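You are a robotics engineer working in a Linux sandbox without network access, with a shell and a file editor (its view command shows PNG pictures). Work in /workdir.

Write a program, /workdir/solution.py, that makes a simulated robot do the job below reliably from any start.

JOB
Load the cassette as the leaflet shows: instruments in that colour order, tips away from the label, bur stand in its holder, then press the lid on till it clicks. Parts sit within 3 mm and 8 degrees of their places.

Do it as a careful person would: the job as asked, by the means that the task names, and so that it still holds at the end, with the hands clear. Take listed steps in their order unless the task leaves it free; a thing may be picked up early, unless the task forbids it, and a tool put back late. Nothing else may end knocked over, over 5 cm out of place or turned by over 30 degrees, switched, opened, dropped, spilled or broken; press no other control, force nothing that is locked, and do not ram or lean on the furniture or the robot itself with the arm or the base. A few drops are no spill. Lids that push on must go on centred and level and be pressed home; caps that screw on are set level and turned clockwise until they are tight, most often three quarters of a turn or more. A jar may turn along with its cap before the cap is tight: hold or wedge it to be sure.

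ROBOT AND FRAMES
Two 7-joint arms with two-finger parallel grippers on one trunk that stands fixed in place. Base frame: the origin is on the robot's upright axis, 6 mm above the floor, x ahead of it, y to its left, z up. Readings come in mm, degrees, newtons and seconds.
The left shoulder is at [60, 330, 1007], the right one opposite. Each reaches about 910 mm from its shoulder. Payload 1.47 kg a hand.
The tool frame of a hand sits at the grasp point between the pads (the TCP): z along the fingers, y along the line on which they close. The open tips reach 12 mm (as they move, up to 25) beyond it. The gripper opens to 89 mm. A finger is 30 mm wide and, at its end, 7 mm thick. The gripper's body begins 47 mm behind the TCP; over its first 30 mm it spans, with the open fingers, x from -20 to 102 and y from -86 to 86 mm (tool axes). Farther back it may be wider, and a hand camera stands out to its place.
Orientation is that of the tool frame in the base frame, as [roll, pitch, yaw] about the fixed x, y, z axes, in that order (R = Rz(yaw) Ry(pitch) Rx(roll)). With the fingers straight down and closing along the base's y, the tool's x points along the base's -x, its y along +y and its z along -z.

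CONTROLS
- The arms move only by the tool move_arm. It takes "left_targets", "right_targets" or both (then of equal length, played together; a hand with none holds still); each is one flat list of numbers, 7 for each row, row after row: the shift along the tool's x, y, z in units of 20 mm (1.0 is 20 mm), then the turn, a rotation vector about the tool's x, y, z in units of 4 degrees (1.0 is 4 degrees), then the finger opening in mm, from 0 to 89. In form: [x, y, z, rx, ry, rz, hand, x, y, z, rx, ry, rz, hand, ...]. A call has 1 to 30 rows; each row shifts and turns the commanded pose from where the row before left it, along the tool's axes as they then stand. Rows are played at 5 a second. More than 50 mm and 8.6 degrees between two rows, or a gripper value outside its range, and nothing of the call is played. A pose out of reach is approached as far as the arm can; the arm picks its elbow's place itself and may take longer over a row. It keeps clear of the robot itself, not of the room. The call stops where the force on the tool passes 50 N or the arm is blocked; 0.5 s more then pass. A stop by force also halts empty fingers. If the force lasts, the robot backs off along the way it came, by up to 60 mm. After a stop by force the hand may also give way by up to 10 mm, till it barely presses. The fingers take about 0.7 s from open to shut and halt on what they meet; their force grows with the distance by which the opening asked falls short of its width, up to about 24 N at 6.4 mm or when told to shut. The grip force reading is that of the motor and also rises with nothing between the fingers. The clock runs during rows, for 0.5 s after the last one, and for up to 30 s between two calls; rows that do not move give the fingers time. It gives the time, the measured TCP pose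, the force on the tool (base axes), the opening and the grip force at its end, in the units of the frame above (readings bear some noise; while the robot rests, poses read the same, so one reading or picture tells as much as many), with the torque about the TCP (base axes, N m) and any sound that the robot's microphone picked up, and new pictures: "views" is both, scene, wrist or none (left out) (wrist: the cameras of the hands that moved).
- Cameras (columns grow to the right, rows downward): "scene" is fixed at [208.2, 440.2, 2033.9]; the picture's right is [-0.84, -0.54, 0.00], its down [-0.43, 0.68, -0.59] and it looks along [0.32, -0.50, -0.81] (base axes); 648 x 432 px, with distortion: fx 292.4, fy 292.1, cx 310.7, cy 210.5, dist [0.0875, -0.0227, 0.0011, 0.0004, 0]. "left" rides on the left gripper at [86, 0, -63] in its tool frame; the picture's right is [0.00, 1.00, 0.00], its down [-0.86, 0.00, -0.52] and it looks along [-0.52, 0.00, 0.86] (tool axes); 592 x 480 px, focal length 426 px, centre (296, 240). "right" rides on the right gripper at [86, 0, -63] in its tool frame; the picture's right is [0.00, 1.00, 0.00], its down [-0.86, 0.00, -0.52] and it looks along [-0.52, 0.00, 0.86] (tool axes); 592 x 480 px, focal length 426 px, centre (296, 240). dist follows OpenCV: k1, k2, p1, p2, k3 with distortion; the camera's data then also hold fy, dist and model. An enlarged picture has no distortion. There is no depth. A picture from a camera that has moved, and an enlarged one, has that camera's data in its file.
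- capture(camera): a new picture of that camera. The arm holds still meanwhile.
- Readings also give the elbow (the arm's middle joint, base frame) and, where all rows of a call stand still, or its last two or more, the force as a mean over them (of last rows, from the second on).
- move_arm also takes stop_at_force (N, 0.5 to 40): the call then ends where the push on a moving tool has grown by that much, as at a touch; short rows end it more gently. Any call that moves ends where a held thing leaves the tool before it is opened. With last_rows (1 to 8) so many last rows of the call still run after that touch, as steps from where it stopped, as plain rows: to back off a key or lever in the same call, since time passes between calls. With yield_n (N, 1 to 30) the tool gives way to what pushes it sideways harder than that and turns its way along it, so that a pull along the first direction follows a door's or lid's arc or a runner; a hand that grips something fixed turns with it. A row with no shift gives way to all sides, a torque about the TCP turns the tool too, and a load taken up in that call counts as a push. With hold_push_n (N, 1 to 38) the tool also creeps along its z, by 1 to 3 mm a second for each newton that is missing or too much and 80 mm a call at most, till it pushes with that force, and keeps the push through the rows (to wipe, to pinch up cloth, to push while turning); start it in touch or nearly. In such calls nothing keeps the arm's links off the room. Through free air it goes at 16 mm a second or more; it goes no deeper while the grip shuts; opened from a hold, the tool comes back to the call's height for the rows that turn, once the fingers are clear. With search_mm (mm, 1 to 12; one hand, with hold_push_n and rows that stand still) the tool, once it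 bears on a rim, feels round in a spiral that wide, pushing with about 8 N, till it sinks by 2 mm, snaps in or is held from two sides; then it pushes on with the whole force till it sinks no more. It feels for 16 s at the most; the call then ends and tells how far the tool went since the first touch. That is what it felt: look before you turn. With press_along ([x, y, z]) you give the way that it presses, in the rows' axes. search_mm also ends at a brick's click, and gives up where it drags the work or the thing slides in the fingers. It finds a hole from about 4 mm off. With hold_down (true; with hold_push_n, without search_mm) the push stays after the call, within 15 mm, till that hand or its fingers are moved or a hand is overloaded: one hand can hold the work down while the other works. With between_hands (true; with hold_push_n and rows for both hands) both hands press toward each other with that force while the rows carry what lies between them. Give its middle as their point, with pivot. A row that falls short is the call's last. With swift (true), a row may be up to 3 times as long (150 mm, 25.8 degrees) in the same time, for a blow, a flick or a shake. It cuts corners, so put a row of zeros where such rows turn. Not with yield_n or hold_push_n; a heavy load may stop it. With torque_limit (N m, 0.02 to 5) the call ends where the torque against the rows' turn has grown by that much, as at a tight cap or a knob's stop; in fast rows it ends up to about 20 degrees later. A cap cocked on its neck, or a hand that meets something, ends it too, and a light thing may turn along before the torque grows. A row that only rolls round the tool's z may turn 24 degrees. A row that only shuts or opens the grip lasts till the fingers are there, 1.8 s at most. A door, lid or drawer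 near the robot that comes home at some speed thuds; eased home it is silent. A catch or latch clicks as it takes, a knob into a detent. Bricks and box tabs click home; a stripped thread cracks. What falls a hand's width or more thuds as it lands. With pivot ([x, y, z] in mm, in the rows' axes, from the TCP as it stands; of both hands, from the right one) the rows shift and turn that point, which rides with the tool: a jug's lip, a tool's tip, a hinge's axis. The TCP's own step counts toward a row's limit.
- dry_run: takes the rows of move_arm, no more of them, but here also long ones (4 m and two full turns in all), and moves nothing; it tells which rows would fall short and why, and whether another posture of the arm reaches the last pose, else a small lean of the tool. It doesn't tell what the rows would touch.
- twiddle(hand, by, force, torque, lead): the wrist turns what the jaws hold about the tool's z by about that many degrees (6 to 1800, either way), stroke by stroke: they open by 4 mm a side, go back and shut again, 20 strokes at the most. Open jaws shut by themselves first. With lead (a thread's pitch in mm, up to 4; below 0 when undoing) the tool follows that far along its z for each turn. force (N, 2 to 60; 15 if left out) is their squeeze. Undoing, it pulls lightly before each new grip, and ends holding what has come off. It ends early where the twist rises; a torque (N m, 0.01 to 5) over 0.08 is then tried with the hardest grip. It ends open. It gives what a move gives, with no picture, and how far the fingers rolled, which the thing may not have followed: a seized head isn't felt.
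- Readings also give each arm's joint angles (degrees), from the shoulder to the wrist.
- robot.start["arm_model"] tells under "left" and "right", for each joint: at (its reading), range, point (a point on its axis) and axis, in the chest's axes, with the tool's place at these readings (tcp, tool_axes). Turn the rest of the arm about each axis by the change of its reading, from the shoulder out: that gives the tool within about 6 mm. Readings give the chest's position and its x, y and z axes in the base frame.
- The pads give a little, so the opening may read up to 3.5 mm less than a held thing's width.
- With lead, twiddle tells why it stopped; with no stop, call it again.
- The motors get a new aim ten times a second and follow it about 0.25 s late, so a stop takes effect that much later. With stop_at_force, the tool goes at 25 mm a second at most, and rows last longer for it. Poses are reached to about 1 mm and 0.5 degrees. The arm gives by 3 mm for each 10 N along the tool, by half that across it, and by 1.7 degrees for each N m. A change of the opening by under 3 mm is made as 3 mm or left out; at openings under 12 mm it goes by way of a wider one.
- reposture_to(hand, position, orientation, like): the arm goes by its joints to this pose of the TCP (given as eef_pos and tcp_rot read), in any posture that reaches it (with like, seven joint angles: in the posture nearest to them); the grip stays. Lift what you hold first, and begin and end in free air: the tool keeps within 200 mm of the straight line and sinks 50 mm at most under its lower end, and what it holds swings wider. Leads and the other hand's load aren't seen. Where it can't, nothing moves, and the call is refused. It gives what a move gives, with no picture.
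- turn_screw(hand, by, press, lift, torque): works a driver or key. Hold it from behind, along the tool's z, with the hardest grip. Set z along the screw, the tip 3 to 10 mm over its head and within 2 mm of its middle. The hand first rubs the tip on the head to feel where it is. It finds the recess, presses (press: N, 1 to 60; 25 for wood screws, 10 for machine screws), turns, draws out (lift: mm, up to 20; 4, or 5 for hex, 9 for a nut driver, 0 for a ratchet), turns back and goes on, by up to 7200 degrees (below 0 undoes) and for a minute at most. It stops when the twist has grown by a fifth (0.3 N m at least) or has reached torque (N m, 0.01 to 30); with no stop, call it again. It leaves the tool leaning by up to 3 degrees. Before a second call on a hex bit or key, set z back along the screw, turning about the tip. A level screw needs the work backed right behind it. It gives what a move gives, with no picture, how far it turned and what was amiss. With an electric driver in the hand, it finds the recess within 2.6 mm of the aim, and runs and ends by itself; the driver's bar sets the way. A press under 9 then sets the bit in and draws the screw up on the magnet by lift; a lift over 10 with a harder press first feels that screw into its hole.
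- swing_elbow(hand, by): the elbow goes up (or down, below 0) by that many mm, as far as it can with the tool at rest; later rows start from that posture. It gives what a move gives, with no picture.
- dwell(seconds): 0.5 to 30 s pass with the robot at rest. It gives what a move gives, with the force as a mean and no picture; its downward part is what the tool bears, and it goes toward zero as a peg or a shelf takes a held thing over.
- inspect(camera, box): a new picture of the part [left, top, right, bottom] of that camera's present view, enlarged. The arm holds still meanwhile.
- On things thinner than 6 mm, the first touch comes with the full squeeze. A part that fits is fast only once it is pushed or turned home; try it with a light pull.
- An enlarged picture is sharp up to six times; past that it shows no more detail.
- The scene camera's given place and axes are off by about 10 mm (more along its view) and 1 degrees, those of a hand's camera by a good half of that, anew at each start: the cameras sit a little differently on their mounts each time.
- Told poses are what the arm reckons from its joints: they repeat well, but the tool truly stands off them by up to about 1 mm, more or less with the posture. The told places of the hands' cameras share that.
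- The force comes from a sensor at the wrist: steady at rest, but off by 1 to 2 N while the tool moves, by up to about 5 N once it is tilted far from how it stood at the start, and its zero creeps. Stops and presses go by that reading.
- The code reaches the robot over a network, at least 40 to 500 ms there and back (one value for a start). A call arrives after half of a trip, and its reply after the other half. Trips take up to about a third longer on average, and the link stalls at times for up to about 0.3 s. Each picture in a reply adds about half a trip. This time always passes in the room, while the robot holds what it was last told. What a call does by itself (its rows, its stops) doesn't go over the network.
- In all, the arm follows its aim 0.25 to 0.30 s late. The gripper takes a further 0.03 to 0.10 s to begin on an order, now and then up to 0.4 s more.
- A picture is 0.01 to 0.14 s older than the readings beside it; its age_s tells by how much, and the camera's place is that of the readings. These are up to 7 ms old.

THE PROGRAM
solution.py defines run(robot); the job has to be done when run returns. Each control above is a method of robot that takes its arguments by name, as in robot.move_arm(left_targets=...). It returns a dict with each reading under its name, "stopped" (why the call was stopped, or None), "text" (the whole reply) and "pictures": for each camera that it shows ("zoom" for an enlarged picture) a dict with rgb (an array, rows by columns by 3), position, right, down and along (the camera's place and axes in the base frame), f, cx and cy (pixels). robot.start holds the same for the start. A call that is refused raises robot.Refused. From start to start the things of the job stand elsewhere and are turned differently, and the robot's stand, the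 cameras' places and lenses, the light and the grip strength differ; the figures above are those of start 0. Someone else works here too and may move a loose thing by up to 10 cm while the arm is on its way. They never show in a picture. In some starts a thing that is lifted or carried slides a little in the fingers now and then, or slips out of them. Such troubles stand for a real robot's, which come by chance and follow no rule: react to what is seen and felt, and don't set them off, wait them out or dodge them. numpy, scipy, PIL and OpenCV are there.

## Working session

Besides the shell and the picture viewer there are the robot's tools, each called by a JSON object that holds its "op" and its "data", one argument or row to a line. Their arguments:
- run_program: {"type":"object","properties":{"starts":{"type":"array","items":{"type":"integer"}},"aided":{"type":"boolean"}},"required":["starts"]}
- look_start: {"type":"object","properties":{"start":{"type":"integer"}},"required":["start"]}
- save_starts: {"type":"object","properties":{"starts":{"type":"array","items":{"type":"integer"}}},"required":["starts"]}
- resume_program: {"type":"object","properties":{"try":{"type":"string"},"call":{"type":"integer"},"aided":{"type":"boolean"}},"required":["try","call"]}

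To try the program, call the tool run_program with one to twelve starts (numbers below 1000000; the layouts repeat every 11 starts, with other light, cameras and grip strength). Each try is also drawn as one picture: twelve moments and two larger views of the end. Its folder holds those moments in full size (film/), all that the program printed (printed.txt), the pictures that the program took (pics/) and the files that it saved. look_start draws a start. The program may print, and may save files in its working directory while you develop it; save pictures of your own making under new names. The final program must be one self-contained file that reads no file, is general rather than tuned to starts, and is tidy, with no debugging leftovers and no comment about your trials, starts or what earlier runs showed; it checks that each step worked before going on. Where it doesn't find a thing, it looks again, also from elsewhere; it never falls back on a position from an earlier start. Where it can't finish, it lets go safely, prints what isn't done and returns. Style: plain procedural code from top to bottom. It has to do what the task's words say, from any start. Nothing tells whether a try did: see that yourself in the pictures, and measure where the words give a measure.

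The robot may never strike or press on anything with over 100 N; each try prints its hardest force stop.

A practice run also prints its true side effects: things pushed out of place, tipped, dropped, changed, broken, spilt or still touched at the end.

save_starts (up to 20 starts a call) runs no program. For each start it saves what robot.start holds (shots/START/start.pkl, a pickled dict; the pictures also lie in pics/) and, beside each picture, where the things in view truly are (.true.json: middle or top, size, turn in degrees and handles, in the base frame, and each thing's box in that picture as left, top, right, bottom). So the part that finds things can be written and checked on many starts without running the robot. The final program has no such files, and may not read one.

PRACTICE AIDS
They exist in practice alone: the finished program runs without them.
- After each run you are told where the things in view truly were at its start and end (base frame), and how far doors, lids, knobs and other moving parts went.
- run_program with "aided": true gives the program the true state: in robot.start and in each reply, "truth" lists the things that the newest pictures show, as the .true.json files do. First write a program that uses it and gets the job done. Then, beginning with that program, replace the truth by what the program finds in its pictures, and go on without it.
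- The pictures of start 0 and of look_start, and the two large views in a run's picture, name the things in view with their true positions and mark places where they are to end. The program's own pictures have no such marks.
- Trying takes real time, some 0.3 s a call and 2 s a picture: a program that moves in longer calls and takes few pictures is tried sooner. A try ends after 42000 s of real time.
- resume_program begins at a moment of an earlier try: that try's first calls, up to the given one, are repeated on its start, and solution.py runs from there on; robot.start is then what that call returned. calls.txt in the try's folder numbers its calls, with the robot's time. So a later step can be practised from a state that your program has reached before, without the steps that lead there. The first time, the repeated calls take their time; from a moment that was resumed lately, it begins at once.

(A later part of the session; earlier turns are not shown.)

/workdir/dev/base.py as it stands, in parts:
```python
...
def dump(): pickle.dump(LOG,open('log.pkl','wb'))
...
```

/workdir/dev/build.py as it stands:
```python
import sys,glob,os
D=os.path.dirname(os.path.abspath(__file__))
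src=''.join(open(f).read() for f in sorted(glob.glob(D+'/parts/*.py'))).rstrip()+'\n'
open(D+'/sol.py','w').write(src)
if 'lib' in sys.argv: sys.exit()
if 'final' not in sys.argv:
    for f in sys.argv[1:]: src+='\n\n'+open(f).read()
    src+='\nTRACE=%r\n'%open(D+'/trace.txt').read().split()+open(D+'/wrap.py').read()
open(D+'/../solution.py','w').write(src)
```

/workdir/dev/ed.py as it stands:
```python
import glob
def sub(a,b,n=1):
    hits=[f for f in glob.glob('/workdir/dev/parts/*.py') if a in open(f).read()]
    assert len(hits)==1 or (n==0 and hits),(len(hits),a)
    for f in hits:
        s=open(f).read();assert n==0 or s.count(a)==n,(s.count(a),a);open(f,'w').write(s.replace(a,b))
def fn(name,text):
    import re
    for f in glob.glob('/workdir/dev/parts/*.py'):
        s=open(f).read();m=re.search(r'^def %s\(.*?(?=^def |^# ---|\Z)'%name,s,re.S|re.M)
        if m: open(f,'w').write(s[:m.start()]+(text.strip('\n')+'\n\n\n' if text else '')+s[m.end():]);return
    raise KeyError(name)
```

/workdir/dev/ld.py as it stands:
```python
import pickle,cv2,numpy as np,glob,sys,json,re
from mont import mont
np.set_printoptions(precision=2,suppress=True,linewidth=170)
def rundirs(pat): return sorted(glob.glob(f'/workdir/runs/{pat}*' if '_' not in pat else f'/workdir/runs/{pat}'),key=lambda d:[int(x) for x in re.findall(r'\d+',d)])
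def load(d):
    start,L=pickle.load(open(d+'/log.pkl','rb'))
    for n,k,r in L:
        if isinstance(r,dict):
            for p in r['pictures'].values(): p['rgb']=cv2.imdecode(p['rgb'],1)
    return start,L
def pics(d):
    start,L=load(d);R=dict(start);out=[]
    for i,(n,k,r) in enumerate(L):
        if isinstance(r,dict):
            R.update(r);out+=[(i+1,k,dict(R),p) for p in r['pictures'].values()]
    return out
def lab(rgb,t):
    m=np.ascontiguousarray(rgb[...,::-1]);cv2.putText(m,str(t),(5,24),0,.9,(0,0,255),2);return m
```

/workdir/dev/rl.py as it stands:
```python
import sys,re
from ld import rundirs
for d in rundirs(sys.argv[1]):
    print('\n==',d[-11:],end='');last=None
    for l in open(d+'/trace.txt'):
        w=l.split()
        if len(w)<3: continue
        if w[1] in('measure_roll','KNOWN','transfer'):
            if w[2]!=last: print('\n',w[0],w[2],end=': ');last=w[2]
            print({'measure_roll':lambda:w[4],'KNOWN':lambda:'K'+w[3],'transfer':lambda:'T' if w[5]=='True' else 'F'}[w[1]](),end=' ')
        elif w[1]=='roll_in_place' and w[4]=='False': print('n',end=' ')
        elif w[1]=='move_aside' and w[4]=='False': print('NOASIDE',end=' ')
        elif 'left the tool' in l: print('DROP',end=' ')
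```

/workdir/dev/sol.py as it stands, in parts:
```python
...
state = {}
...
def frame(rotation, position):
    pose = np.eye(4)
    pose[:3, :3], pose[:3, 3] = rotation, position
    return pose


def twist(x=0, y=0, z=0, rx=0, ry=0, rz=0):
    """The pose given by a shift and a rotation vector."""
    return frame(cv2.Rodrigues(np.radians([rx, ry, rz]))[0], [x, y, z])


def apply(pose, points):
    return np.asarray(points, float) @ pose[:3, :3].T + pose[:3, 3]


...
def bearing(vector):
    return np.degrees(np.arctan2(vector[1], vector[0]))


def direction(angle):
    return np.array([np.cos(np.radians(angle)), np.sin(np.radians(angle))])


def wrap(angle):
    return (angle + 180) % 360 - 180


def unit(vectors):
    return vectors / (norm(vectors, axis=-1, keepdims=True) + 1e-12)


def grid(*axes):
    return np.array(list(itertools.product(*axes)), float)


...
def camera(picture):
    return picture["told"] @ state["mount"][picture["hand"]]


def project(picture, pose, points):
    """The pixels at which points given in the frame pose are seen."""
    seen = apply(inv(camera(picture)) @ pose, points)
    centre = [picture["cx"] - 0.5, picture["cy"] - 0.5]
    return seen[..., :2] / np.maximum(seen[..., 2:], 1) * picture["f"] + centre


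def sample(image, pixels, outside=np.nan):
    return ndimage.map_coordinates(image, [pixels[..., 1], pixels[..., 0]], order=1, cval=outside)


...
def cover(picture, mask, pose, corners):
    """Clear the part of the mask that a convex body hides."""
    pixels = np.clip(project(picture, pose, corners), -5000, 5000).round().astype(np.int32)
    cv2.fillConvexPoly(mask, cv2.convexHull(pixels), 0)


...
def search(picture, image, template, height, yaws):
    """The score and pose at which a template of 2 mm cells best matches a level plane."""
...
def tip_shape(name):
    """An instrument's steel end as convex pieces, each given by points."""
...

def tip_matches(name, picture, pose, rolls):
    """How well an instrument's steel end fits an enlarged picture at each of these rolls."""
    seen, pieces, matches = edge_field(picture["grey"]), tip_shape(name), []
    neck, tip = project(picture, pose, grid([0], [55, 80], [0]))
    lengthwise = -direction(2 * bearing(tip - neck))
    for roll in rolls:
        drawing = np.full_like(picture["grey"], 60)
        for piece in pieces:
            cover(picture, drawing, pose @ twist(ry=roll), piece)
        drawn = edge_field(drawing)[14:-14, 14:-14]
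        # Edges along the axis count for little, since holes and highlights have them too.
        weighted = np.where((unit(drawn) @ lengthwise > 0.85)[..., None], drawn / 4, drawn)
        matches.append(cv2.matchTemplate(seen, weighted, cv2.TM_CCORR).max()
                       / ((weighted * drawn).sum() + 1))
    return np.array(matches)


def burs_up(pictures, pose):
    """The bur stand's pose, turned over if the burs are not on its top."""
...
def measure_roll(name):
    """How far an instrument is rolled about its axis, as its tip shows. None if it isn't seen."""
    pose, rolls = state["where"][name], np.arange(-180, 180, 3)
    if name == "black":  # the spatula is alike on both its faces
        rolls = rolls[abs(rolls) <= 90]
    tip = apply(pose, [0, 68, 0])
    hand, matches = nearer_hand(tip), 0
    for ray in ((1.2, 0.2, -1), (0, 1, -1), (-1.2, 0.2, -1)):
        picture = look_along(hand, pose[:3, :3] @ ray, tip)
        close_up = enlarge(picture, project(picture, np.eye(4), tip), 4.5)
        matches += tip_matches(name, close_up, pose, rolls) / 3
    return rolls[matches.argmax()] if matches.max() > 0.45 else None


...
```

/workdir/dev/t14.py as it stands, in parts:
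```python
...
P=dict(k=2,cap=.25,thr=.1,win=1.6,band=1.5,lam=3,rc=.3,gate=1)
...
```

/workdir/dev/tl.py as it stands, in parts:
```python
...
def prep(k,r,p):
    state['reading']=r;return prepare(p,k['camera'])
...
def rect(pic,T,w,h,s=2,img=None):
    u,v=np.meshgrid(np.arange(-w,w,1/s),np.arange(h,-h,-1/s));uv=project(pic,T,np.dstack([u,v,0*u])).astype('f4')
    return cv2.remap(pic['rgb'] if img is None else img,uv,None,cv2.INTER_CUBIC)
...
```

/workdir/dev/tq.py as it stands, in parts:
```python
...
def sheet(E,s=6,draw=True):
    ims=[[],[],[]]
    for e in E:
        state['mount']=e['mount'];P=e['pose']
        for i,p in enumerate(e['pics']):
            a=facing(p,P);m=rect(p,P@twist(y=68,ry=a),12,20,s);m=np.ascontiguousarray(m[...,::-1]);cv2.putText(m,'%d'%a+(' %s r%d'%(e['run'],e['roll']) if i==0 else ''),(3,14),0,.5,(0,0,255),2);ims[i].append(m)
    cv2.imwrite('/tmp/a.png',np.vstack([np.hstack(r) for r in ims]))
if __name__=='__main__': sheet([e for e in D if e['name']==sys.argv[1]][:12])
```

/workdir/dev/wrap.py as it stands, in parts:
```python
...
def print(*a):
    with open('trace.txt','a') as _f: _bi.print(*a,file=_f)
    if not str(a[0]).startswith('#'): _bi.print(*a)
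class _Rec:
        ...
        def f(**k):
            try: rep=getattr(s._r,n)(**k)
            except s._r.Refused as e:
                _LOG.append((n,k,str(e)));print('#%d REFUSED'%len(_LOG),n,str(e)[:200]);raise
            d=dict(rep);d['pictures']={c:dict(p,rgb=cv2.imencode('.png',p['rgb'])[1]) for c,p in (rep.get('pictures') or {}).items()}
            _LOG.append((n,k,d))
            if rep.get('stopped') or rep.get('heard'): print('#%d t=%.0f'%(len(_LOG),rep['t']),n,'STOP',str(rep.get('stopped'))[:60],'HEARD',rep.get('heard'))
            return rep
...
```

{"op": "run_program", "data": {
  "starts": [105,100,108,109,110,111],
  "aided": true
}}

```text
start 105: the program ran to its end; ended at 746 s after 386 calls; force stops 0; side effects: none; picture: runs/041_start105/film.png
truly, at the start (base frame, mm): open instrument cassette middle [682.0, 16.0, 763.0], turned 172.0 degrees; blue mouth mirror middle [730.0, -242.0, 766.0], turned 176.0 degrees; yellow dental probe middle [637.0, -235.0, 766.0], turned -4.0 degrees; green gum probe middle [792.0, -246.0, 766.0], turned 176.0 degrees; orange spoon excavator middle [575.0, -230.0, 766.0], turned 176.0 degrees; red filling plugger middle [668.0, -239.0, 766.0], turned -4.0 degrees; purple ball burnisher middle [761.0, -245.0, 766.0], turned -4.0 degrees; pink hand scaler middle [606.0, -233.0, 766.0], turned 176.0 degrees; black cement spatula middle [699.0, -239.0, 766.0], turned 176.0 degrees; gold bur stand middle [919.0, -246.0, 759.0], turned 75.0 degrees; cassette lid middle [707.0, 343.0, 765.0], turned -6.0 degrees; white instrument board middle [708.0, -240.0, 757.0], turned -94.0 degrees
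truly, at the end (base frame, mm): open instrument cassette middle [682.0, 16.0, 763.0], turned 172.0 degrees; blue mouth mirror middle [789.0, 0.0, 765.0], turned 172.0 degrees; yellow dental probe middle [764.0, 5.0, 765.0], turned 172.0 degrees; green gum probe middle [739.0, 9.0, 765.0], turned 172.0 degrees; orange spoon excavator middle [715.0, 13.0, 765.0], turned 172.0 degrees; red filling plugger middle [690.0, 17.0, 765.0], turned 172.0 degrees; purple ball burnisher middle [665.0, 20.0, 765.0], turned 172.0 degrees; pink hand scaler middle [639.0, 22.0, 765.0], turned 172.0 degrees; black cement spatula middle [614.0, 25.0, 765.0], turned 172.0 degrees; gold bur stand middle [579.0, 30.0, 766.0], turned 172.0 degrees; cassette lid middle [682.0, 16.0, 786.0], turned -8.0 degrees; blue lid board middle [707.0, 343.0, 751.0], turned -96.0 degrees; teal t-shirt middle [839.0, 732.0, 749.0], its own corners (two of the hem, then the upper outer ends) [[586.0, 540.0, 748.0], [573.0, 905.0, 749.0], [956.0, 1011.0, 749.0], [976.0, 463.0, 749.0]], the middle of its top edge [1063.0, 741.0, 748.0], 100% lying open; white instrument board middle [708.0, -240.0, 757.0], turned -94.0 degrees
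The cassette is loaded and its lid has clicked home.
END t 746.1 calls 386 cpu 64

start 100: the program ran to its end; ended at 1154 s after 485 calls; force stops 0; side effects: none; picture: runs/041_start100/film.png
truly, at the start (base frame, mm): open instrument cassette middle [704.0, 165.0, 753.0], turned 176.0 degrees; blue mouth mirror middle [726.0, -119.0, 756.0], turned 179.0 degrees; yellow dental probe middle [633.0, -117.0, 756.0], turned -1.0 degrees; green gum probe middle [788.0, -120.0, 756.0], turned 179.0 degrees; orange spoon excavator middle [571.0, -115.0, 756.0], turned 179.0 degrees; red filling plugger middle [664.0, -119.0, 756.0], turned -1.0 degrees; purple ball burnisher middle [757.0, -121.0, 756.0], turned -1.0 degrees; pink hand scaler middle [602.0, -116.0, 756.0], turned 179.0 degrees; black cement spatula middle [695.0, -118.0, 756.0], turned 179.0 degrees; gold bur stand middle [826.0, -54.0, 753.0], turned -171.0 degrees; cassette lid middle [649.0, 430.0, 755.0], turned -5.0 degrees
truly, at the end (base frame, mm): open instrument cassette middle [704.0, 165.0, 753.0], turned 176.0 degrees; blue mouth mirror middle [812.0, 158.0, 755.0], turned 176.0 degrees; yellow dental probe middle [787.0, 159.0, 755.0], turned 175.0 degrees; green gum probe middle [762.0, 161.0, 755.0], turned 176.0 degrees; orange spoon excavator middle [737.0, 164.0, 755.0], turned 176.0 degrees; red filling plugger middle [712.0, 166.0, 755.0], turned 176.0 degrees; purple ball burnisher middle [688.0, 168.0, 755.0], turned 176.0 degrees; pink hand scaler middle [663.0, 168.0, 755.0], turned 176.0 degrees; black cement spatula middle [637.0, 170.0, 755.0], turned 176.0 degrees; gold bur stand middle [601.0, 173.0, 756.0], turned 177.0 degrees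; cassette lid middle [704.0, 165.0, 775.0], turned -4.0 degrees; blue lid board middle [649.0, 430.0, 741.0], turned -95.0 degrees; teal t-shirt middle [721.0, 834.0, 739.0], its own corners (two of the hem, then the upper outer ends) [[493.0, 613.0, 738.0], [436.0, 973.0, 739.0], [804.0, 1125.0, 739.0], [889.0, 583.0, 739.0]], the middle of its top edge [942.0, 869.0, 738.0], 100% lying open
The cassette is loaded and its lid has clicked home.
END t 1153.7 calls 485 cpu 74

start 108: the program ran to its end; ended at 809 s after 342 calls; force stops 0; side effects: none; picture: runs/041_start108/film.png
truly, at the start (base frame, mm): open instrument cassette middle [674.0, -42.0, 748.0], turned -102.0 degrees; blue mouth mirror middle [693.0, -348.0, 750.0], turned 179.0 degrees; yellow dental probe middle [600.0, -346.0, 750.0], turned -1.0 degrees; green gum probe middle [755.0, -349.0, 750.0], turned 179.0 degrees; orange spoon excavator middle [538.0, -344.0, 751.0], turned 179.0 degrees; red filling plugger middle [631.0, -348.0, 751.0], turned -1.0 degrees; purple ball burnisher middle [724.0, -350.0, 751.0], turned -1.0 degrees; pink hand scaler middle [569.0, -345.0, 751.0], turned 179.0 degrees; black cement spatula middle [662.0, -347.0, 751.0], turned 179.0 degrees; gold bur stand middle [923.0, -346.0, 743.0], turned -158.0 degrees; cassette lid middle [702.0, 242.0, 750.0], turned -6.0 degrees; blue lid board middle [702.0, 242.0, 736.0], turned -96.0 degrees
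truly, at the end (base frame, mm): open instrument cassette middle [674.0, -42.0, 748.0], turned -102.0 degrees; blue mouth mirror middle [696.0, 64.0, 749.0], turned -102.0 degrees; yellow dental probe middle [691.0, 40.0, 749.0], turned -102.0 degrees; green gum probe middle [687.0, 15.0, 749.0], turned -102.0 degrees; orange spoon excavator middle [680.0, -9.0, 750.0], turned -102.0 degrees; red filling plugger middle [673.0, -33.0, 750.0], turned -102.0 degrees; purple ball burnisher middle [669.0, -58.0, 750.0], turned -102.0 degrees; pink hand scaler middle [666.0, -83.0, 750.0], turned -103.0 degrees; black cement spatula middle [661.0, -107.0, 750.0], turned -102.0 degrees; gold bur stand middle [653.0, -144.0, 750.0], turned -102.0 degrees; cassette lid middle [674.0, -42.0, 770.0], turned -102.0 degrees; white instrument board middle [671.0, -347.0, 741.0], turned -91.0 degrees; teal t-shirt middle [862.0, 645.0, 733.0], its own corners (two of the hem, then the upper outer ends) [[598.0, 469.0, 733.0], [608.0, 834.0, 734.0], [997.0, 916.0, 734.0], [982.0, 367.0, 734.0]], the middle of its top edge [1086.0, 639.0, 733.0], 100% lying open; blue lid board middle [702.0, 242.0, 736.0], turned -96.0 degrees
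The cassette is loaded and its lid has clicked home.
END t 808.6 calls 342 cpu 58

start 109: the program ran to its end; ended at 702 s after 345 calls; force stops 0; side effects: none; picture: runs/041_start109/film.png
truly, at the start (base frame, mm): open instrument cassette middle [684.0, -69.0, 764.0], turned 166.0 degrees; blue mouth mirror middle [681.0, -344.0, 766.0], turned 173.0 degrees; yellow dental probe middle [589.0, -333.0, 766.0], turned -7.0 degrees; green gum probe middle [743.0, -351.0, 766.0], turned 173.0 degrees; orange spoon excavator middle [527.0, -324.0, 767.0], turned 173.0 degrees; red filling plugger middle [619.0, -338.0, 767.0], turned -7.0 degrees; purple ball burnisher middle [712.0, -349.0, 767.0], turned -7.0 degrees; pink hand scaler middle [558.0, -329.0, 767.0], turned 173.0 degrees; black cement spatula middle [650.0, -340.0, 767.0], turned 173.0 degrees; gold bur stand middle [856.0, -336.0, 759.0], turned 162.0 degrees; cassette lid middle [717.0, 177.0, 766.0], turned -3.0 degrees; white instrument board middle [659.0, -341.0, 757.0], turned -97.0 degrees
truly, at the end (base frame, mm): open instrument cassette middle [684.0, -69.0, 764.0], turned 166.0 degrees; blue mouth mirror middle [790.0, -93.0, 765.0], turned 166.0 degrees; yellow dental probe middle [766.0, -88.0, 765.0], turned 166.0 degrees; green gum probe middle [740.0, -81.0, 765.0], turned 166.0 degrees; orange spoon excavator middle [717.0, -75.0, 766.0], turned 166.0 degrees; red filling plugger middle [693.0, -68.0, 766.0], turned 167.0 degrees; purple ball burnisher middle [669.0, -63.0, 766.0], turned 166.0 degrees; pink hand scaler middle [644.0, -58.0, 766.0], turned 167.0 degrees; black cement spatula middle [620.0, -53.0, 766.0], turned 167.0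 degrees; gold bur stand middle [583.0, -45.0, 766.0], turned 167.0 degrees; cassette lid middle [684.0, -69.0, 786.0], turned -14.0 degrees; white instrument board middle [659.0, -341.0, 757.0], turned -97.0 degrees; teal t-shirt middle [879.0, 635.0, 749.0], its own corners (two of the hem, then the upper outer ends) [[610.0, 466.0, 749.0], [629.0, 831.0, 750.0], [1020.0, 902.0, 750.0], [991.0, 354.0, 750.0]], the middle of its top edge [1102.0, 623.0, 748.0], 100% lying open
The cassette is loaded and its lid has clicked home.
END t 701.5 calls 345 cpu 58

start 110: the program ran to its end; ended at 1785 s after 869 calls; force stops 0; side effects: none; picture: runs/041_start110/film.png
truly, at the start (base frame, mm): open instrument cassette middle [686.0, 114.0, 755.0], turned 8.0 degrees; blue mouth mirror middle [707.0, -199.0, 758.0], turned -178.0 degrees; yellow dental probe middle [614.0, -203.0, 758.0], turned 2.0 degrees; green gum probe middle [769.0, -197.0, 758.0], turned -178.0 degrees; orange spoon excavator middle [552.0, -205.0, 758.0], turned -178.0 degrees; red filling plugger middle [645.0, -204.0, 758.0], turned 2.0 degrees; purple ball burnisher middle [738.0, -200.0, 758.0], turned 2.0 degrees; pink hand scaler middle [583.0, -205.0, 758.0], turned -178.0 degrees; black cement spatula middle [676.0, -201.0, 758.0], turned -178.0 degrees; gold bur stand middle [909.0, -173.0, 751.0], turned 30.0 degrees; cassette lid middle [661.0, 386.0, 757.0], turned 4.0 degrees; white instrument board middle [685.0, -200.0, 749.0], turned -88.0 degrees; blue lid board middle [661.0, 386.0, 743.0], turned -86.0 degrees
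truly, at the end (base frame, mm): open instrument cassette middle [685.0, 114.0, 755.0], turned 8.0 degrees; blue mouth mirror middle [577.0, 99.0, 757.0], turned 8.0 degrees; yellow dental probe middle [603.0, 102.0, 757.0], turned 8.0 degrees; green gum probe middle [628.0, 104.0, 757.0], turned 8.0 degrees; orange spoon excavator middle [652.0, 108.0, 757.0], turned 9.0 degrees; red filling plugger middle [677.0, 111.0, 757.0], turned 9.0 degrees; purple ball burnisher middle [701.0, 116.0, 757.0], turned 8.0 degrees; pink hand scaler middle [726.0, 120.0, 757.0], turned 9.0 degrees; black cement spatula middle [751.0, 124.0, 757.0], turned 9.0 degrees; gold bur stand middle [788.0, 129.0, 758.0], turned 9.0 degrees; cassette lid middle [685.0, 114.0, 778.0], turned 8.0 degrees; blue lid board middle [661.0, 386.0, 743.0], turned -86.0 degrees; teal t-shirt middle [778.0, 804.0, 741.0], its own corners (two of the hem, then the upper outer ends) [[533.0, 602.0, 740.0], [504.0, 965.0, 741.0], [883.0, 1088.0, 741.0], [926.0, 540.0, 741.0]], the middle of its top edge [1001.0, 822.0, 740.0], 100% lying open
The black instrument may lie rolled about its axis.
The cassette is loaded and its lid has clicked home.
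END t 1784.9 calls 869 cpu 153

start 111: the program ran to its end; ended at 821 s after 418 calls; force stops 0; side effects: none; picture: runs/041_start111/film.png
truly, at the start (base frame, mm): open instrument cassette middle [704.0, 165.0, 759.0], turned 176.0 degrees; blue mouth mirror middle [726.0, -119.0, 762.0], turned 179.0 degrees; yellow dental probe middle [633.0, -117.0, 762.0], turned -1.0 degrees; green gum probe middle [788.0, -120.0, 762.0], turned 179.0 degrees; orange spoon excavator middle [571.0, -115.0, 762.0], turned 179.0 degrees; red filling plugger middle [664.0, -119.0, 762.0], turned -1.0 degrees; purple ball burnisher middle [757.0, -121.0, 762.0], turned -1.0 degrees; pink hand scaler middle [602.0, -116.0, 762.0], turned 179.0 degrees; black cement spatula middle [695.0, -118.0, 762.0], turned 179.0 degrees; gold bur stand middle [826.0, -54.0, 759.0], turned -171.0 degrees; cassette lid middle [649.0, 430.0, 761.0], turned -5.0 degrees; white instrument board middle [704.0, -118.0, 753.0], turned -91.0 degrees
truly, at the end (base frame, mm): open instrument cassette middle [704.0, 165.0, 759.0], turned 176.0 degrees; blue mouth mirror middle [812.0, 158.0, 761.0], turned 175.0 degrees; yellow dental probe middle [787.0, 159.0, 761.0], turned 176.0 degrees; green gum probe middle [762.0, 162.0, 761.0], turned 175.0 degrees; orange spoon excavator middle [738.0, 164.0, 761.0], turned 176.0 degrees; red filling plugger middle [712.0, 167.0, 761.0], turned 175.0 degrees; purple ball burnisher middle [687.0, 168.0, 761.0], turned 175.0 degrees; pink hand scaler middle [662.0, 168.0, 761.0], turned 175.0 degrees; black cement spatula middle [637.0, 171.0, 761.0], turned 176.0 degrees; gold bur stand middle [601.0, 173.0, 762.0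], turned 176.0 degrees; cassette lid middle [704.0, 165.0, 781.0], turned -4.0 degrees; blue lid board middle [649.0, 430.0, 747.0], turned -95.0 degrees; teal t-shirt middle [721.0, 834.0, 745.0], its own corners (two of the hem, then the upper outer ends) [[493.0, 613.0, 744.0], [436.0, 973.0, 745.0], [804.0, 1125.0, 745.0], [889.0, 583.0, 745.0]], the middle of its top edge [942.0, 869.0, 744.0], 100% lying open
The cassette is loaded and its lid has clicked home.
END t 821.3 calls 418 cpu 66
```

```bash
cd /workdir/dev; python3 rl.py 041 | tr -d '\n' | sed 's/==/\n==/g'; echo; python3 ev.py 041
```

```text
== 41_start100 #65 blue: T 0  #100 yellow: T T 0  #149 green: T T 0  #198 orange: T 3  #228 red: T T 0  #278 purple: T T 0  #327 pink: T -3 DROP  #352 black: F T T T -3  #455 stand: T  #474 lid: T 
== 41_start105 #60 blue: T 0  #89 yellow: T 0  #117 green: T 3  #146 orange: T 0  #177 red: T 0  #205 purple: T T -3  #255 pink: T 3  #283 black: T 9 3  #336 stand: T T  #374 lid: T 
== 41_start108 #60 blue: T 0  #96 yellow: T 0  #127 green: T 0  #158 orange: T 6  #187 red: T 0  #216 purple: T -3  #245 pink: T 0  #274 black: T -3  #311 stand: T  #330 lid: T 
== 41_start109 #60 blue: T 0  #89 yellow: T 3  #118 green: T 9 -6  #166 orange: T 0  #199 red: T -3  #228 purple: T -3  #256 pink: T -3  #284 black: T -3  #314 stand: T  #333 lid: T 
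== 41_start110 #61 blue: T 0  #91 yellow: T 0  #122 green: T -3  #158 orange: T 0  #188 red: T T -3  #239 purple: T T T 0  #304 pink: T DROP F T T 6  #380 black: T T 9 42 n T T -48 n T T 42 n T T T T -48 n T T 42  #729 stand: T T T T  #859 lid: T 
== 41_start111 #65 blue: T 0  #100 yellow: T T 0  #149 green: T T 0  #198 orange: T 0  #228 red: T T -3  #278 purple: T T -6  #327 pink: T 3  #356 black: T -3  #388 stand: T  #407 lid: T 
041_start100 blu(-0.2,-0.5,0;-0,0) yel(-0.2,0.8,0;-1,0) gre(-0.1,0.5,0;-0,0) ora(0.0,0.2,0;-0,0) red(0.1,0.5,0;-0,0) pur(-0.8,0.1,0;-0,0) pin(-0.9,0.3,0;-0,0) bla(0.2,0.1,0;-0,0) sta(-0.7,-0.9,0;1,0) lid(0.0,0.0,0;-0,0) #351DROP #481snap | END t 1153.7 calls 485 cpu 74
041_start105 blu(-0.2,1.4,0;-0,0) yel(0.3,0.3,0;-0,0) gre(0.6,-0.3,0;-0,0) ora(-0.1,0.0,0;-0,0) red(0.2,-0.1,0;-0,0) pur(0.4,0.3,0;-0,0) pin(1.4,0.4,0;-0,0) bla(1.6,0.8,0;-0,0) sta(-0.1,0.0,0;-0,0) lid(0.0,0.0,1;-0,0) #382snap | END t 746.1 calls 386 cpu 64
041_start108 blu(-0.3,-0.7,-1;0,0) yel(-0.7,-0.1,-1;0,0) gre(-0.5,1.3,-1;0,0) ora(-0.5,0.4,0;0,0) red(-0.6,-0.9,0;0,0) pur(-0.3,0.5,0;0,0) pin(-0.2,1.3,0;-1,0) bla(-0.7,1.4,0;0,0) sta(0.1,0.9,-0;0,0) lid(0.0,-0.0,0;0,0) #338snap | END t 808.6 calls 342 cpu 58
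041_start109 blu(-0.7,-1.1,-1;-1,0) yel(-1.2,0.0,-1;-1,0) gre(0.7,-0.8,-1;-1,0) ora(-0.5,-0.3,0;-1,0) red(-0.5,-1.1,0;0,0) pur(-1.0,-0.4,0;-1,0) pin(-0.5,-1.0,0;0,0) bla(-1.0,-0.3,0;0,0) sta(-0.2,-0.0,-0;0,0) lid(0.0,0.0,0;-1,0) #341snap | END t 701.5 calls 345 cpu 58
041_start110 blu(-1.0,1.0,0;-0,0) yel(0.1,0.6,0;-0,0) gre(0.1,-1.0,0;-0,0) ora(-0.5,0.4,0;1,0) red(-0.4,0.2,0;1,0) pur(-0.9,1.6,0;-0,0) pin(-0.6,0.4,0;1,0) bla(-0.2,0.7,0;1,0) sta(0.1,-0.3,0;1,0) lid(0.0,-0.0,1;-0,0) #314DROP #865snap | END t 1784.9 calls 869 cpu 153
041_start111 blu(-0.2,-1.8,0;-0,0) yel(-0.2,-0.3,0;1,0) gre(-0.1,-1.2,0;-0,0) ora(-1.0,-0.3,0;1,0) red(0.2,-0.6,0;-0,0) pur(0.2,0.4,0;-0,0) pin(0.1,0.9,0;-0,0) bla(0.3,-0.0,0;1,0) sta(-0.7,0.4,0;1,0) lid(0.0,0.0,0;1,0) #414snap | END t 821.3 calls 418 cpu 66
```

```bash
cd /workdir/dev; cat > mkblk.py <<'E'
from tl import *
# black tip samples from traces: pose = last examine black before the measure
out=[]
for d in sum([rundirs(a) for a in sys.argv[1:]],[]):
    st,L=pickle.load(open(d+'/log.pkl','rb'));S=pickle.load(open(d+'/state.pkl','rb'))
    for l in open(d+'/trace.txt'):
        w=l.split()
        if w[1:3]==['examine','black']:
            v=np.array(re.search('<(.*)>',l).group(1).split(),float);P=frame(Rotation.from_euler('yxz',v[3:],degrees=True).as_matrix(),v[:3])
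        if w[1:3]==['measure_roll','black']:
            c=int(w[0][1:]);pp=[]
            for i in [i for i in range(c) if L[i][0]=='inspect'][-3:]:
                _,k,r=L[i];p=dict(r['pictures']['zoom']);p['rgb']=cv2.imdecode(p['rgb'],1);p=prep(k,L[i-2][2],p);del p['balanced'];pp.append(p)
            out.append(dict(run=d.split('/')[-1][1:3]+d[-3:],call=c,name='black',pose=P,pics=pp,mount=S['mount'],roll=float(w[4].strip('(,'))))
pickle.dump(out,open('/tmp/blk.pkl','wb'));print([(e['run'],e['roll']) for e in out])
E
python3 mkblk.py 038 039 040 041; cat > bs.py <<'E'
from tl import *
B=pickle.load(open('/tmp/blk.pkl','rb'))
def sheet(E):
  ims=[[],[],[]]
  for e in E:
    state['mount']=e['mount'];P=e['pose']
    for i,p in enumerate(e['pics']):
        v=unit(apply(inv(P@twist(y=72)),camera(p)[:3,3]));x=unit(np.cross([0,1,0],v));F=P@frame(np.c_[x,np.cross(v,x),v],[0,72,0])
        m=np.ascontiguousarray(rect(p,F,8,15,10)[...,::-1]);cv2.putText(m,'%d %d'%tuple(np.degrees(np.arcsin(v[:2])))+(' r%d'%e['roll'] if i==0 else ' '+e['run']),(3,14),0,.5,(0,0,255),2);ims[i].append(m)
  cv2.imwrite('/tmp/a.png',np.vstack([np.hstack(r) for r in ims]))
if __name__=='__main__': sheet(eval(sys.argv[1]))
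E
python3 bs.py "B[-11:]"
```

```text
[('38102', -6.0), ('38102', 0.0), ('38102', -48.0), ('38102', 72.0), ('38102', 27.0), ('38102', -3.0), ('38103', -3.0), ('38103', -3.0), ('38103', 0.0), ('38103', 48.0), ('39102', 69.0), ('39102', 24.0), ('39102', 0.0), ('39103', 45.0), ('39103', 15.0), ('39103', 0.0), ('39104', 78.0), ('39104', 27.0), ('39104', 0.0), ('39105', 30.0), ('39105', 3.0), ('40104', -90.0), ('40104', 3.0), ('40105', 51.0), ('40105', 0.0), ('40106', 0.0), ('40107', 87.0), ('40107', 3.0), ('41100', -3.0), ('41105', 9.0), ('41105', 3.0), ('41108', -3.0), ('41109', -3.0), ('41110', 9.0), ('41110', 42.0), ('41110', -48.0), ('41110', 42.0), ('41110', -48.0), ('41110', 42.0), ('41111', -3.0)]
```

View /tmp/a.png

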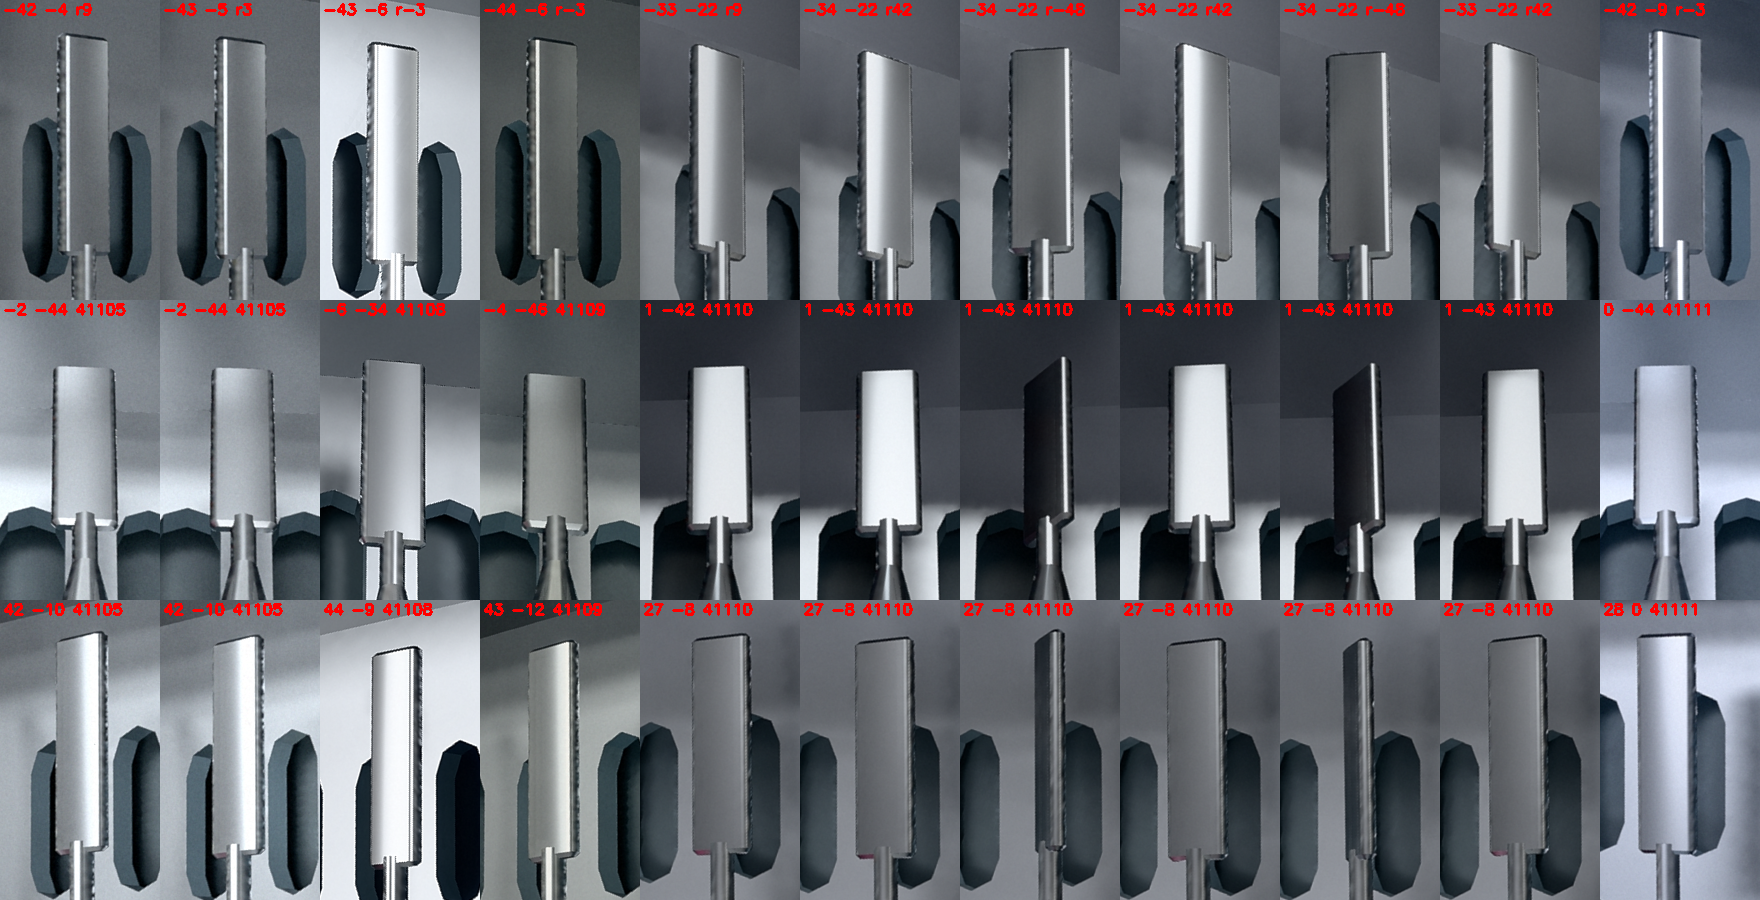

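```bash
cd /workdir/dev; cat > t53.py <<'E'
from bs import *
cv2.setNumThreads(1)
TR=np.array([e['roll'] for e in B]);TR[-7:-1]=[-3,-3,-46,-3,-46,-3];TR[-11]=4
R=np.arange(-90,90,3)
def field(image,c):
    down,right=np.gradient(cv2.GaussianBlur(cv2.pyrDown(image),(0,0),.7))
    return np.dstack([right**2-down**2,2*right*down])/(right**2+down**2+c)[...,None]
def tm(p,P,c,wp,thr,m=14):
    uv=project(p,P,grid([-8,8],[43,88],[-8,8]));a=np.maximum(uv.min(0).astype(int),0);b=uv.max(0).astype(int);S=np.s_[a[1]:b[1],a[0]:b[0]]
    seen=field(p['grey'][S],c);out=[]
    ax=-direction(2*bearing(np.diff(project(p,P,[[0,60,0],[0,80,0]]),axis=0)[0])).astype('f4')
    base=np.full_like(p['grey'],60);T=tip_shape('black')
    for q in T[:-1]: cover(p,base,P,q)
    for r in R:
        d=base.copy();cover(p,d,P@twist(ry=r),T[-1])
        dr=field(d[S],60)[m:-m,m:-m];w=np.where((unit(dr)@ax>thr)[...,None],wp*dr,dr)
        out.append(cv2.matchTemplate(seen,w,cv2.TM_CCORR).max()/((w*dr).sum()+1))
    return out
def ee(p,P,st=.15,half=2.5,tanh=0):
    shade=np.log(p['grey']+20);out=[];ys=np.arange(80.5,86.5,st);G=grid(np.linspace(-half,half,15),ys,[0])
    for r in R:
        s=sample(shade,project(p,P,apply(twist(ry=r),G)+grid(np.linspace(-1.5,1.5,7),[0],[0])[:,None])).reshape(7,15,-1);d=np.diff(s,axis=2)
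        out.append(abs(np.median(d,1) if tanh else d.mean(1)).max())
    return out
def rep(nm,s):
    err=abs(wrap(2*(R[s.argmax(1)]-TR))/2);near=abs(wrap(2*(R-TR[:,None]))/2)<15
    mg=np.where(near,s,0).max(1)/np.where(near,0,s).max(1);I=np.argsort(-err)[:6]
    print(nm,[(int(TR[i]),int(R[s[i].argmax()])) for i in I],np.sort(mg)[:5].round(2),flush=True)
def run(f,*a):
    M=[]
    for e in B: state['mount']=e['mount'];M.append([f(p,e['pose'],*a) for p in e['pics']])
    return np.array(M)
if sys.argv[1]=='a':
    for v in [(60,.1,.85),(60,0,.85),(20,.25,.85),(20,.1,.7)]:
        M=run(tm,*v);rep(v,M.mean(1));rep('  butt',M[:,1])
else:
    M=run(tm,60,.25,.85);rep('now',M.mean(1));rep('  butt',M[:,1])
    for v in [(.15,2.5,0),(.15,2.5,1)]:
        Q=run(ee,*v);rep(v,Q.mean(1));rep('  butt',Q[:,1]);N=Q/Q.max(2,keepdims=True);rep('  norm',N.mean(1));rep('  prod',(N*M).mean(1));rep('  prod2',Q.mean(1)*M.mean(1))
E
(python3 t53.py a > /tmp/o1 & sleep 3; python3 t53.py b > /tmp/o2; wait); cat /tmp/o1 /tmp/o2
```

```text
(60, 0.1, 0.85) [(24, 39), (-3, 9), (-3, 9), (27, 36), (3, -6), (-3, 6)] [0.99 1.01 1.01 1.02 1.02]
  butt [(-46, 78), (15, 24), (-90, 81), (78, 72), (30, 36), (-3, 3)] [0.84 1.04 1.05 1.06 1.06]
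(60, 0, 0.85) [(15, 45), (-3, 9), (-90, -81), (-6, 3), (27, 36), (-46, -54)] [0.98 1.03 1.03 1.04 1.04]
  butt [(-46, 78), (15, 69), (45, 87), (-90, 72), (-3, 3), (87, 81)] [0.8  0.91 0.93 0.94 1.03]
(20, 0.25, 0.85) [(24, 39), (-3, 9), (-3, 9), (-3, 9), (27, 36), (3, -3)] [0.98 1.   1.01 1.01 1.02]
  butt [(-46, 81), (-3, 3), (30, 36), (15, 21), (87, -87), (78, 72)] [0.95 1.02 1.03 1.04 1.04]
(20, 0.1, 0.7) [(24, 39), (27, 39), (15, 24), (78, 72), (3, -3), (30, 36)] [0.99 1.03 1.03 1.03 1.03]
  butt [(-6, 3), (15, 24), (-3, 3), (78, 72), (-3, 3), (4, 0)] [1.06 1.07 1.07 1.09 1.09]
now [(-3, 45), (-3, 45), (24, 39), (27, 39), (-3, 9), (3, -6)] [0.98 0.99 1.   1.01 1.01]
  butt [(-46, 84), (-46, 84), (-3, 3), (-3, 3), (87, -87), (-3, 3)] [0.85 0.98 1.01 1.01 1.03]
(0.15, 2.5, 0) [(-48, -57), (27, 21), (15, 21), (24, 18), (87, 81), (51, 45)] [1.04 1.08 1.13 1.16 1.17]
  butt [(87, 15), (-90, 24), (27, 18), (27, 21), (51, 45), (24, 18)] [0.8  0.95 1.29 1.37 1.45]
  norm [(27, 18), (27, 21), (0, 6), (15, 21), (87, 81), (51, 45)] [1.01 1.09 1.09 1.19 1.22]
  prod [(27, 21), (24, 18), (15, 21), (27, 21), (51, 45), (4, 0)] [1.25 1.26 1.28 1.28 1.29]
  prod2 [(27, 21), (24, 18), (15, 21), (27, 21), (51, 45), (4, 0)] [1.2  1.2  1.21 1.22 1.22]
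(0.15, 2.5, 1) [(-48, -57), (24, 15), (4, -3), (0, 6), (30, 24), (51, 45)] [1.07 1.14 1.15 1.16 1.16]
  butt [(27, 18), (24, 15), (27, 18), (0, 6), (-90, -84), (3, -3)] [1.21 1.32 1.35 1.36 1.4 ]
  norm [(48, -3), (-48, -57), (24, 15), (27, 18), (4, -3), (0, 6)] [0.91 1.1  1.22 1.23 1.23]
  prod [(27, 18), (24, 15), (4, -3), (0, 6), (15, 21), (51, 45)] [1.25 1.25 1.28 1.3  1.3 ]
  prod2 [(24, 15), (4, -3), (0, 6), (-48, -54), (27, 21), (51, 45)] [1.2  1.2  1.2  1.26 1.26]
```

```bash
cd /workdir/dev; cat > /tmp/e.py <<'E'
import sys;sys.path.insert(0,'/workdir/dev')
from ed import *
sub('''def tip_matches(''','''def blade_end_sharpness(picture, pose, roll):
    """How sharp an edge shows about where the spatula's blade ends at this roll."""
    strip = grid(np.linspace(-2.5, 2.5, 15), np.arange(80.5, 86.5, 0.15), [0])
    strips = [apply(twist(x, ry=roll), strip) for x in np.linspace(-1.5, 1.5, 7)]
    shades = np.log(sample(picture["grey"], project(picture, pose, strips), 0) + 20)
    return abs(np.diff(shades.reshape(7, 15, -1).mean(1))).max() + 1e-6


def tip_matches(''')
sub('''                       / ((weighted * drawn).sum() + 1))
''','''                       / ((weighted * drawn).sum() + 1))
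    if name == "black":
        sharpness = np.array([blade_end_sharpness(picture, pose, roll) for roll in rolls])
        return matches * sharpness / sharpness.max()
''')
sub('if matches.max() > 0.45 else','if matches.max() > 0.4 else')
E
python3 /tmp/e.py; cat > t54.py <<'E'
from tl import *
cv2.setNumThreads(1)
R=np.r_[np.arange(-180,-24,12),np.arange(-24,25,3),np.arange(36,180,12)];O={}
for d in sum([rundirs(a) for a in sys.argv[1:]],[]):
    st,L=pickle.load(open(d+'/log.pkl','rb'));S=pickle.load(open(d+'/state.pkl','rb'));state['mount']=S['mount']
    for l in open(d+'/trace.txt'):
        w=l.split()
        if w[1:2]==['examine']:
            v=np.array(re.search('<(.*)>',l).group(1).split(),float);P=frame(Rotation.from_euler('yxz',v[3:],degrees=True).as_matrix(),v[:3])
        if w[1:2]==['measure_roll'] and abs(float(w[4].strip('(,')))<10:
            c=int(w[0][1:]);s=0;n=w[2]
            for i in [i for i in range(c) if L[i][0]=='inspect'][-3:]:
                _,k,r=L[i];p=dict(r['pictures']['zoom']);p['rgb']=cv2.imdecode(p['rgb'],1);s+=tip_matches(n,prep(k,L[i-2][2],p),P,R)/3
            A=abs(wrap(2*R)/2) if n=='black' else abs(R)
            O.setdefault(n,[]).append((s[A<10].max()/s[A>22].max(),s.max(),A[s.argmax()]))
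for n,v in O.items():
    v=np.array(v);print(n,len(v),'margin',np.sort(v[:,0])[:3],'score',np.sort(v[:,1])[:2],'roll',np.sort(v[:,2])[-4:])
E
(python3 t54.py 041 038 > /tmp/o1 & sleep 3; python3 t54.py 039 040 > /tmp/o2; wait); cat /tmp/o1 /tmp/o2
```

```text
blue 10 margin [1.31 1.35 1.36] score [0.52 0.59] roll [0. 0. 0. 9.]
yellow 10 margin [1.19 1.2  1.21] score [0.59 0.63] roll [0. 3. 3. 3.]
green 11 margin [1.15 1.15 1.15] score [0.63 0.64] roll [3. 3. 3. 6.]
orange 9 margin [1.08 1.09 1.1 ] score [0.67 0.67] roll [3. 6. 6. 9.]
red 9 margin [1.18 1.19 1.2 ] score [0.58 0.67] roll [3. 3. 3. 3.]
purple 9 margin [1.12 1.15 1.15] score [0.6  0.67] roll [3. 3. 6. 6.]
pink 10 margin [1.11 1.13 1.13] score [0.62 0.68] roll [3. 6. 6. 6.]
black 13 margin [1.87 1.91 1.92] score [0.54 0.55] roll [0. 0. 3. 3.]
yellow 8 margin [1.22 1.23 1.25] score [0.66 0.67] roll [0. 0. 0. 9.]
green 7 margin [1.15 1.19 1.2 ] score [0.65 0.66] roll [0. 3. 3. 3.]
orange 9 margin [1.08 1.08 1.08] score [0.65 0.65] roll [3. 6. 6. 9.]
red 9 margin [1.1  1.21 1.24] score [0.67 0.67] roll [0. 3. 3. 9.]
purple 8 margin [1.16 1.17 1.21] score [0.65 0.69] roll [3. 3. 3. 3.]
pink 9 margin [1.14 1.14 1.15] score [0.69 0.69] roll [3. 3. 3. 3.]
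black 8 margin [1.77 2.15 2.37] score [0.6  0.61] roll [0. 0. 0. 3.]
blue 6 margin [1.35 1.36 1.48] score [0.59 0.62] roll [0. 0. 0. 0.]
```

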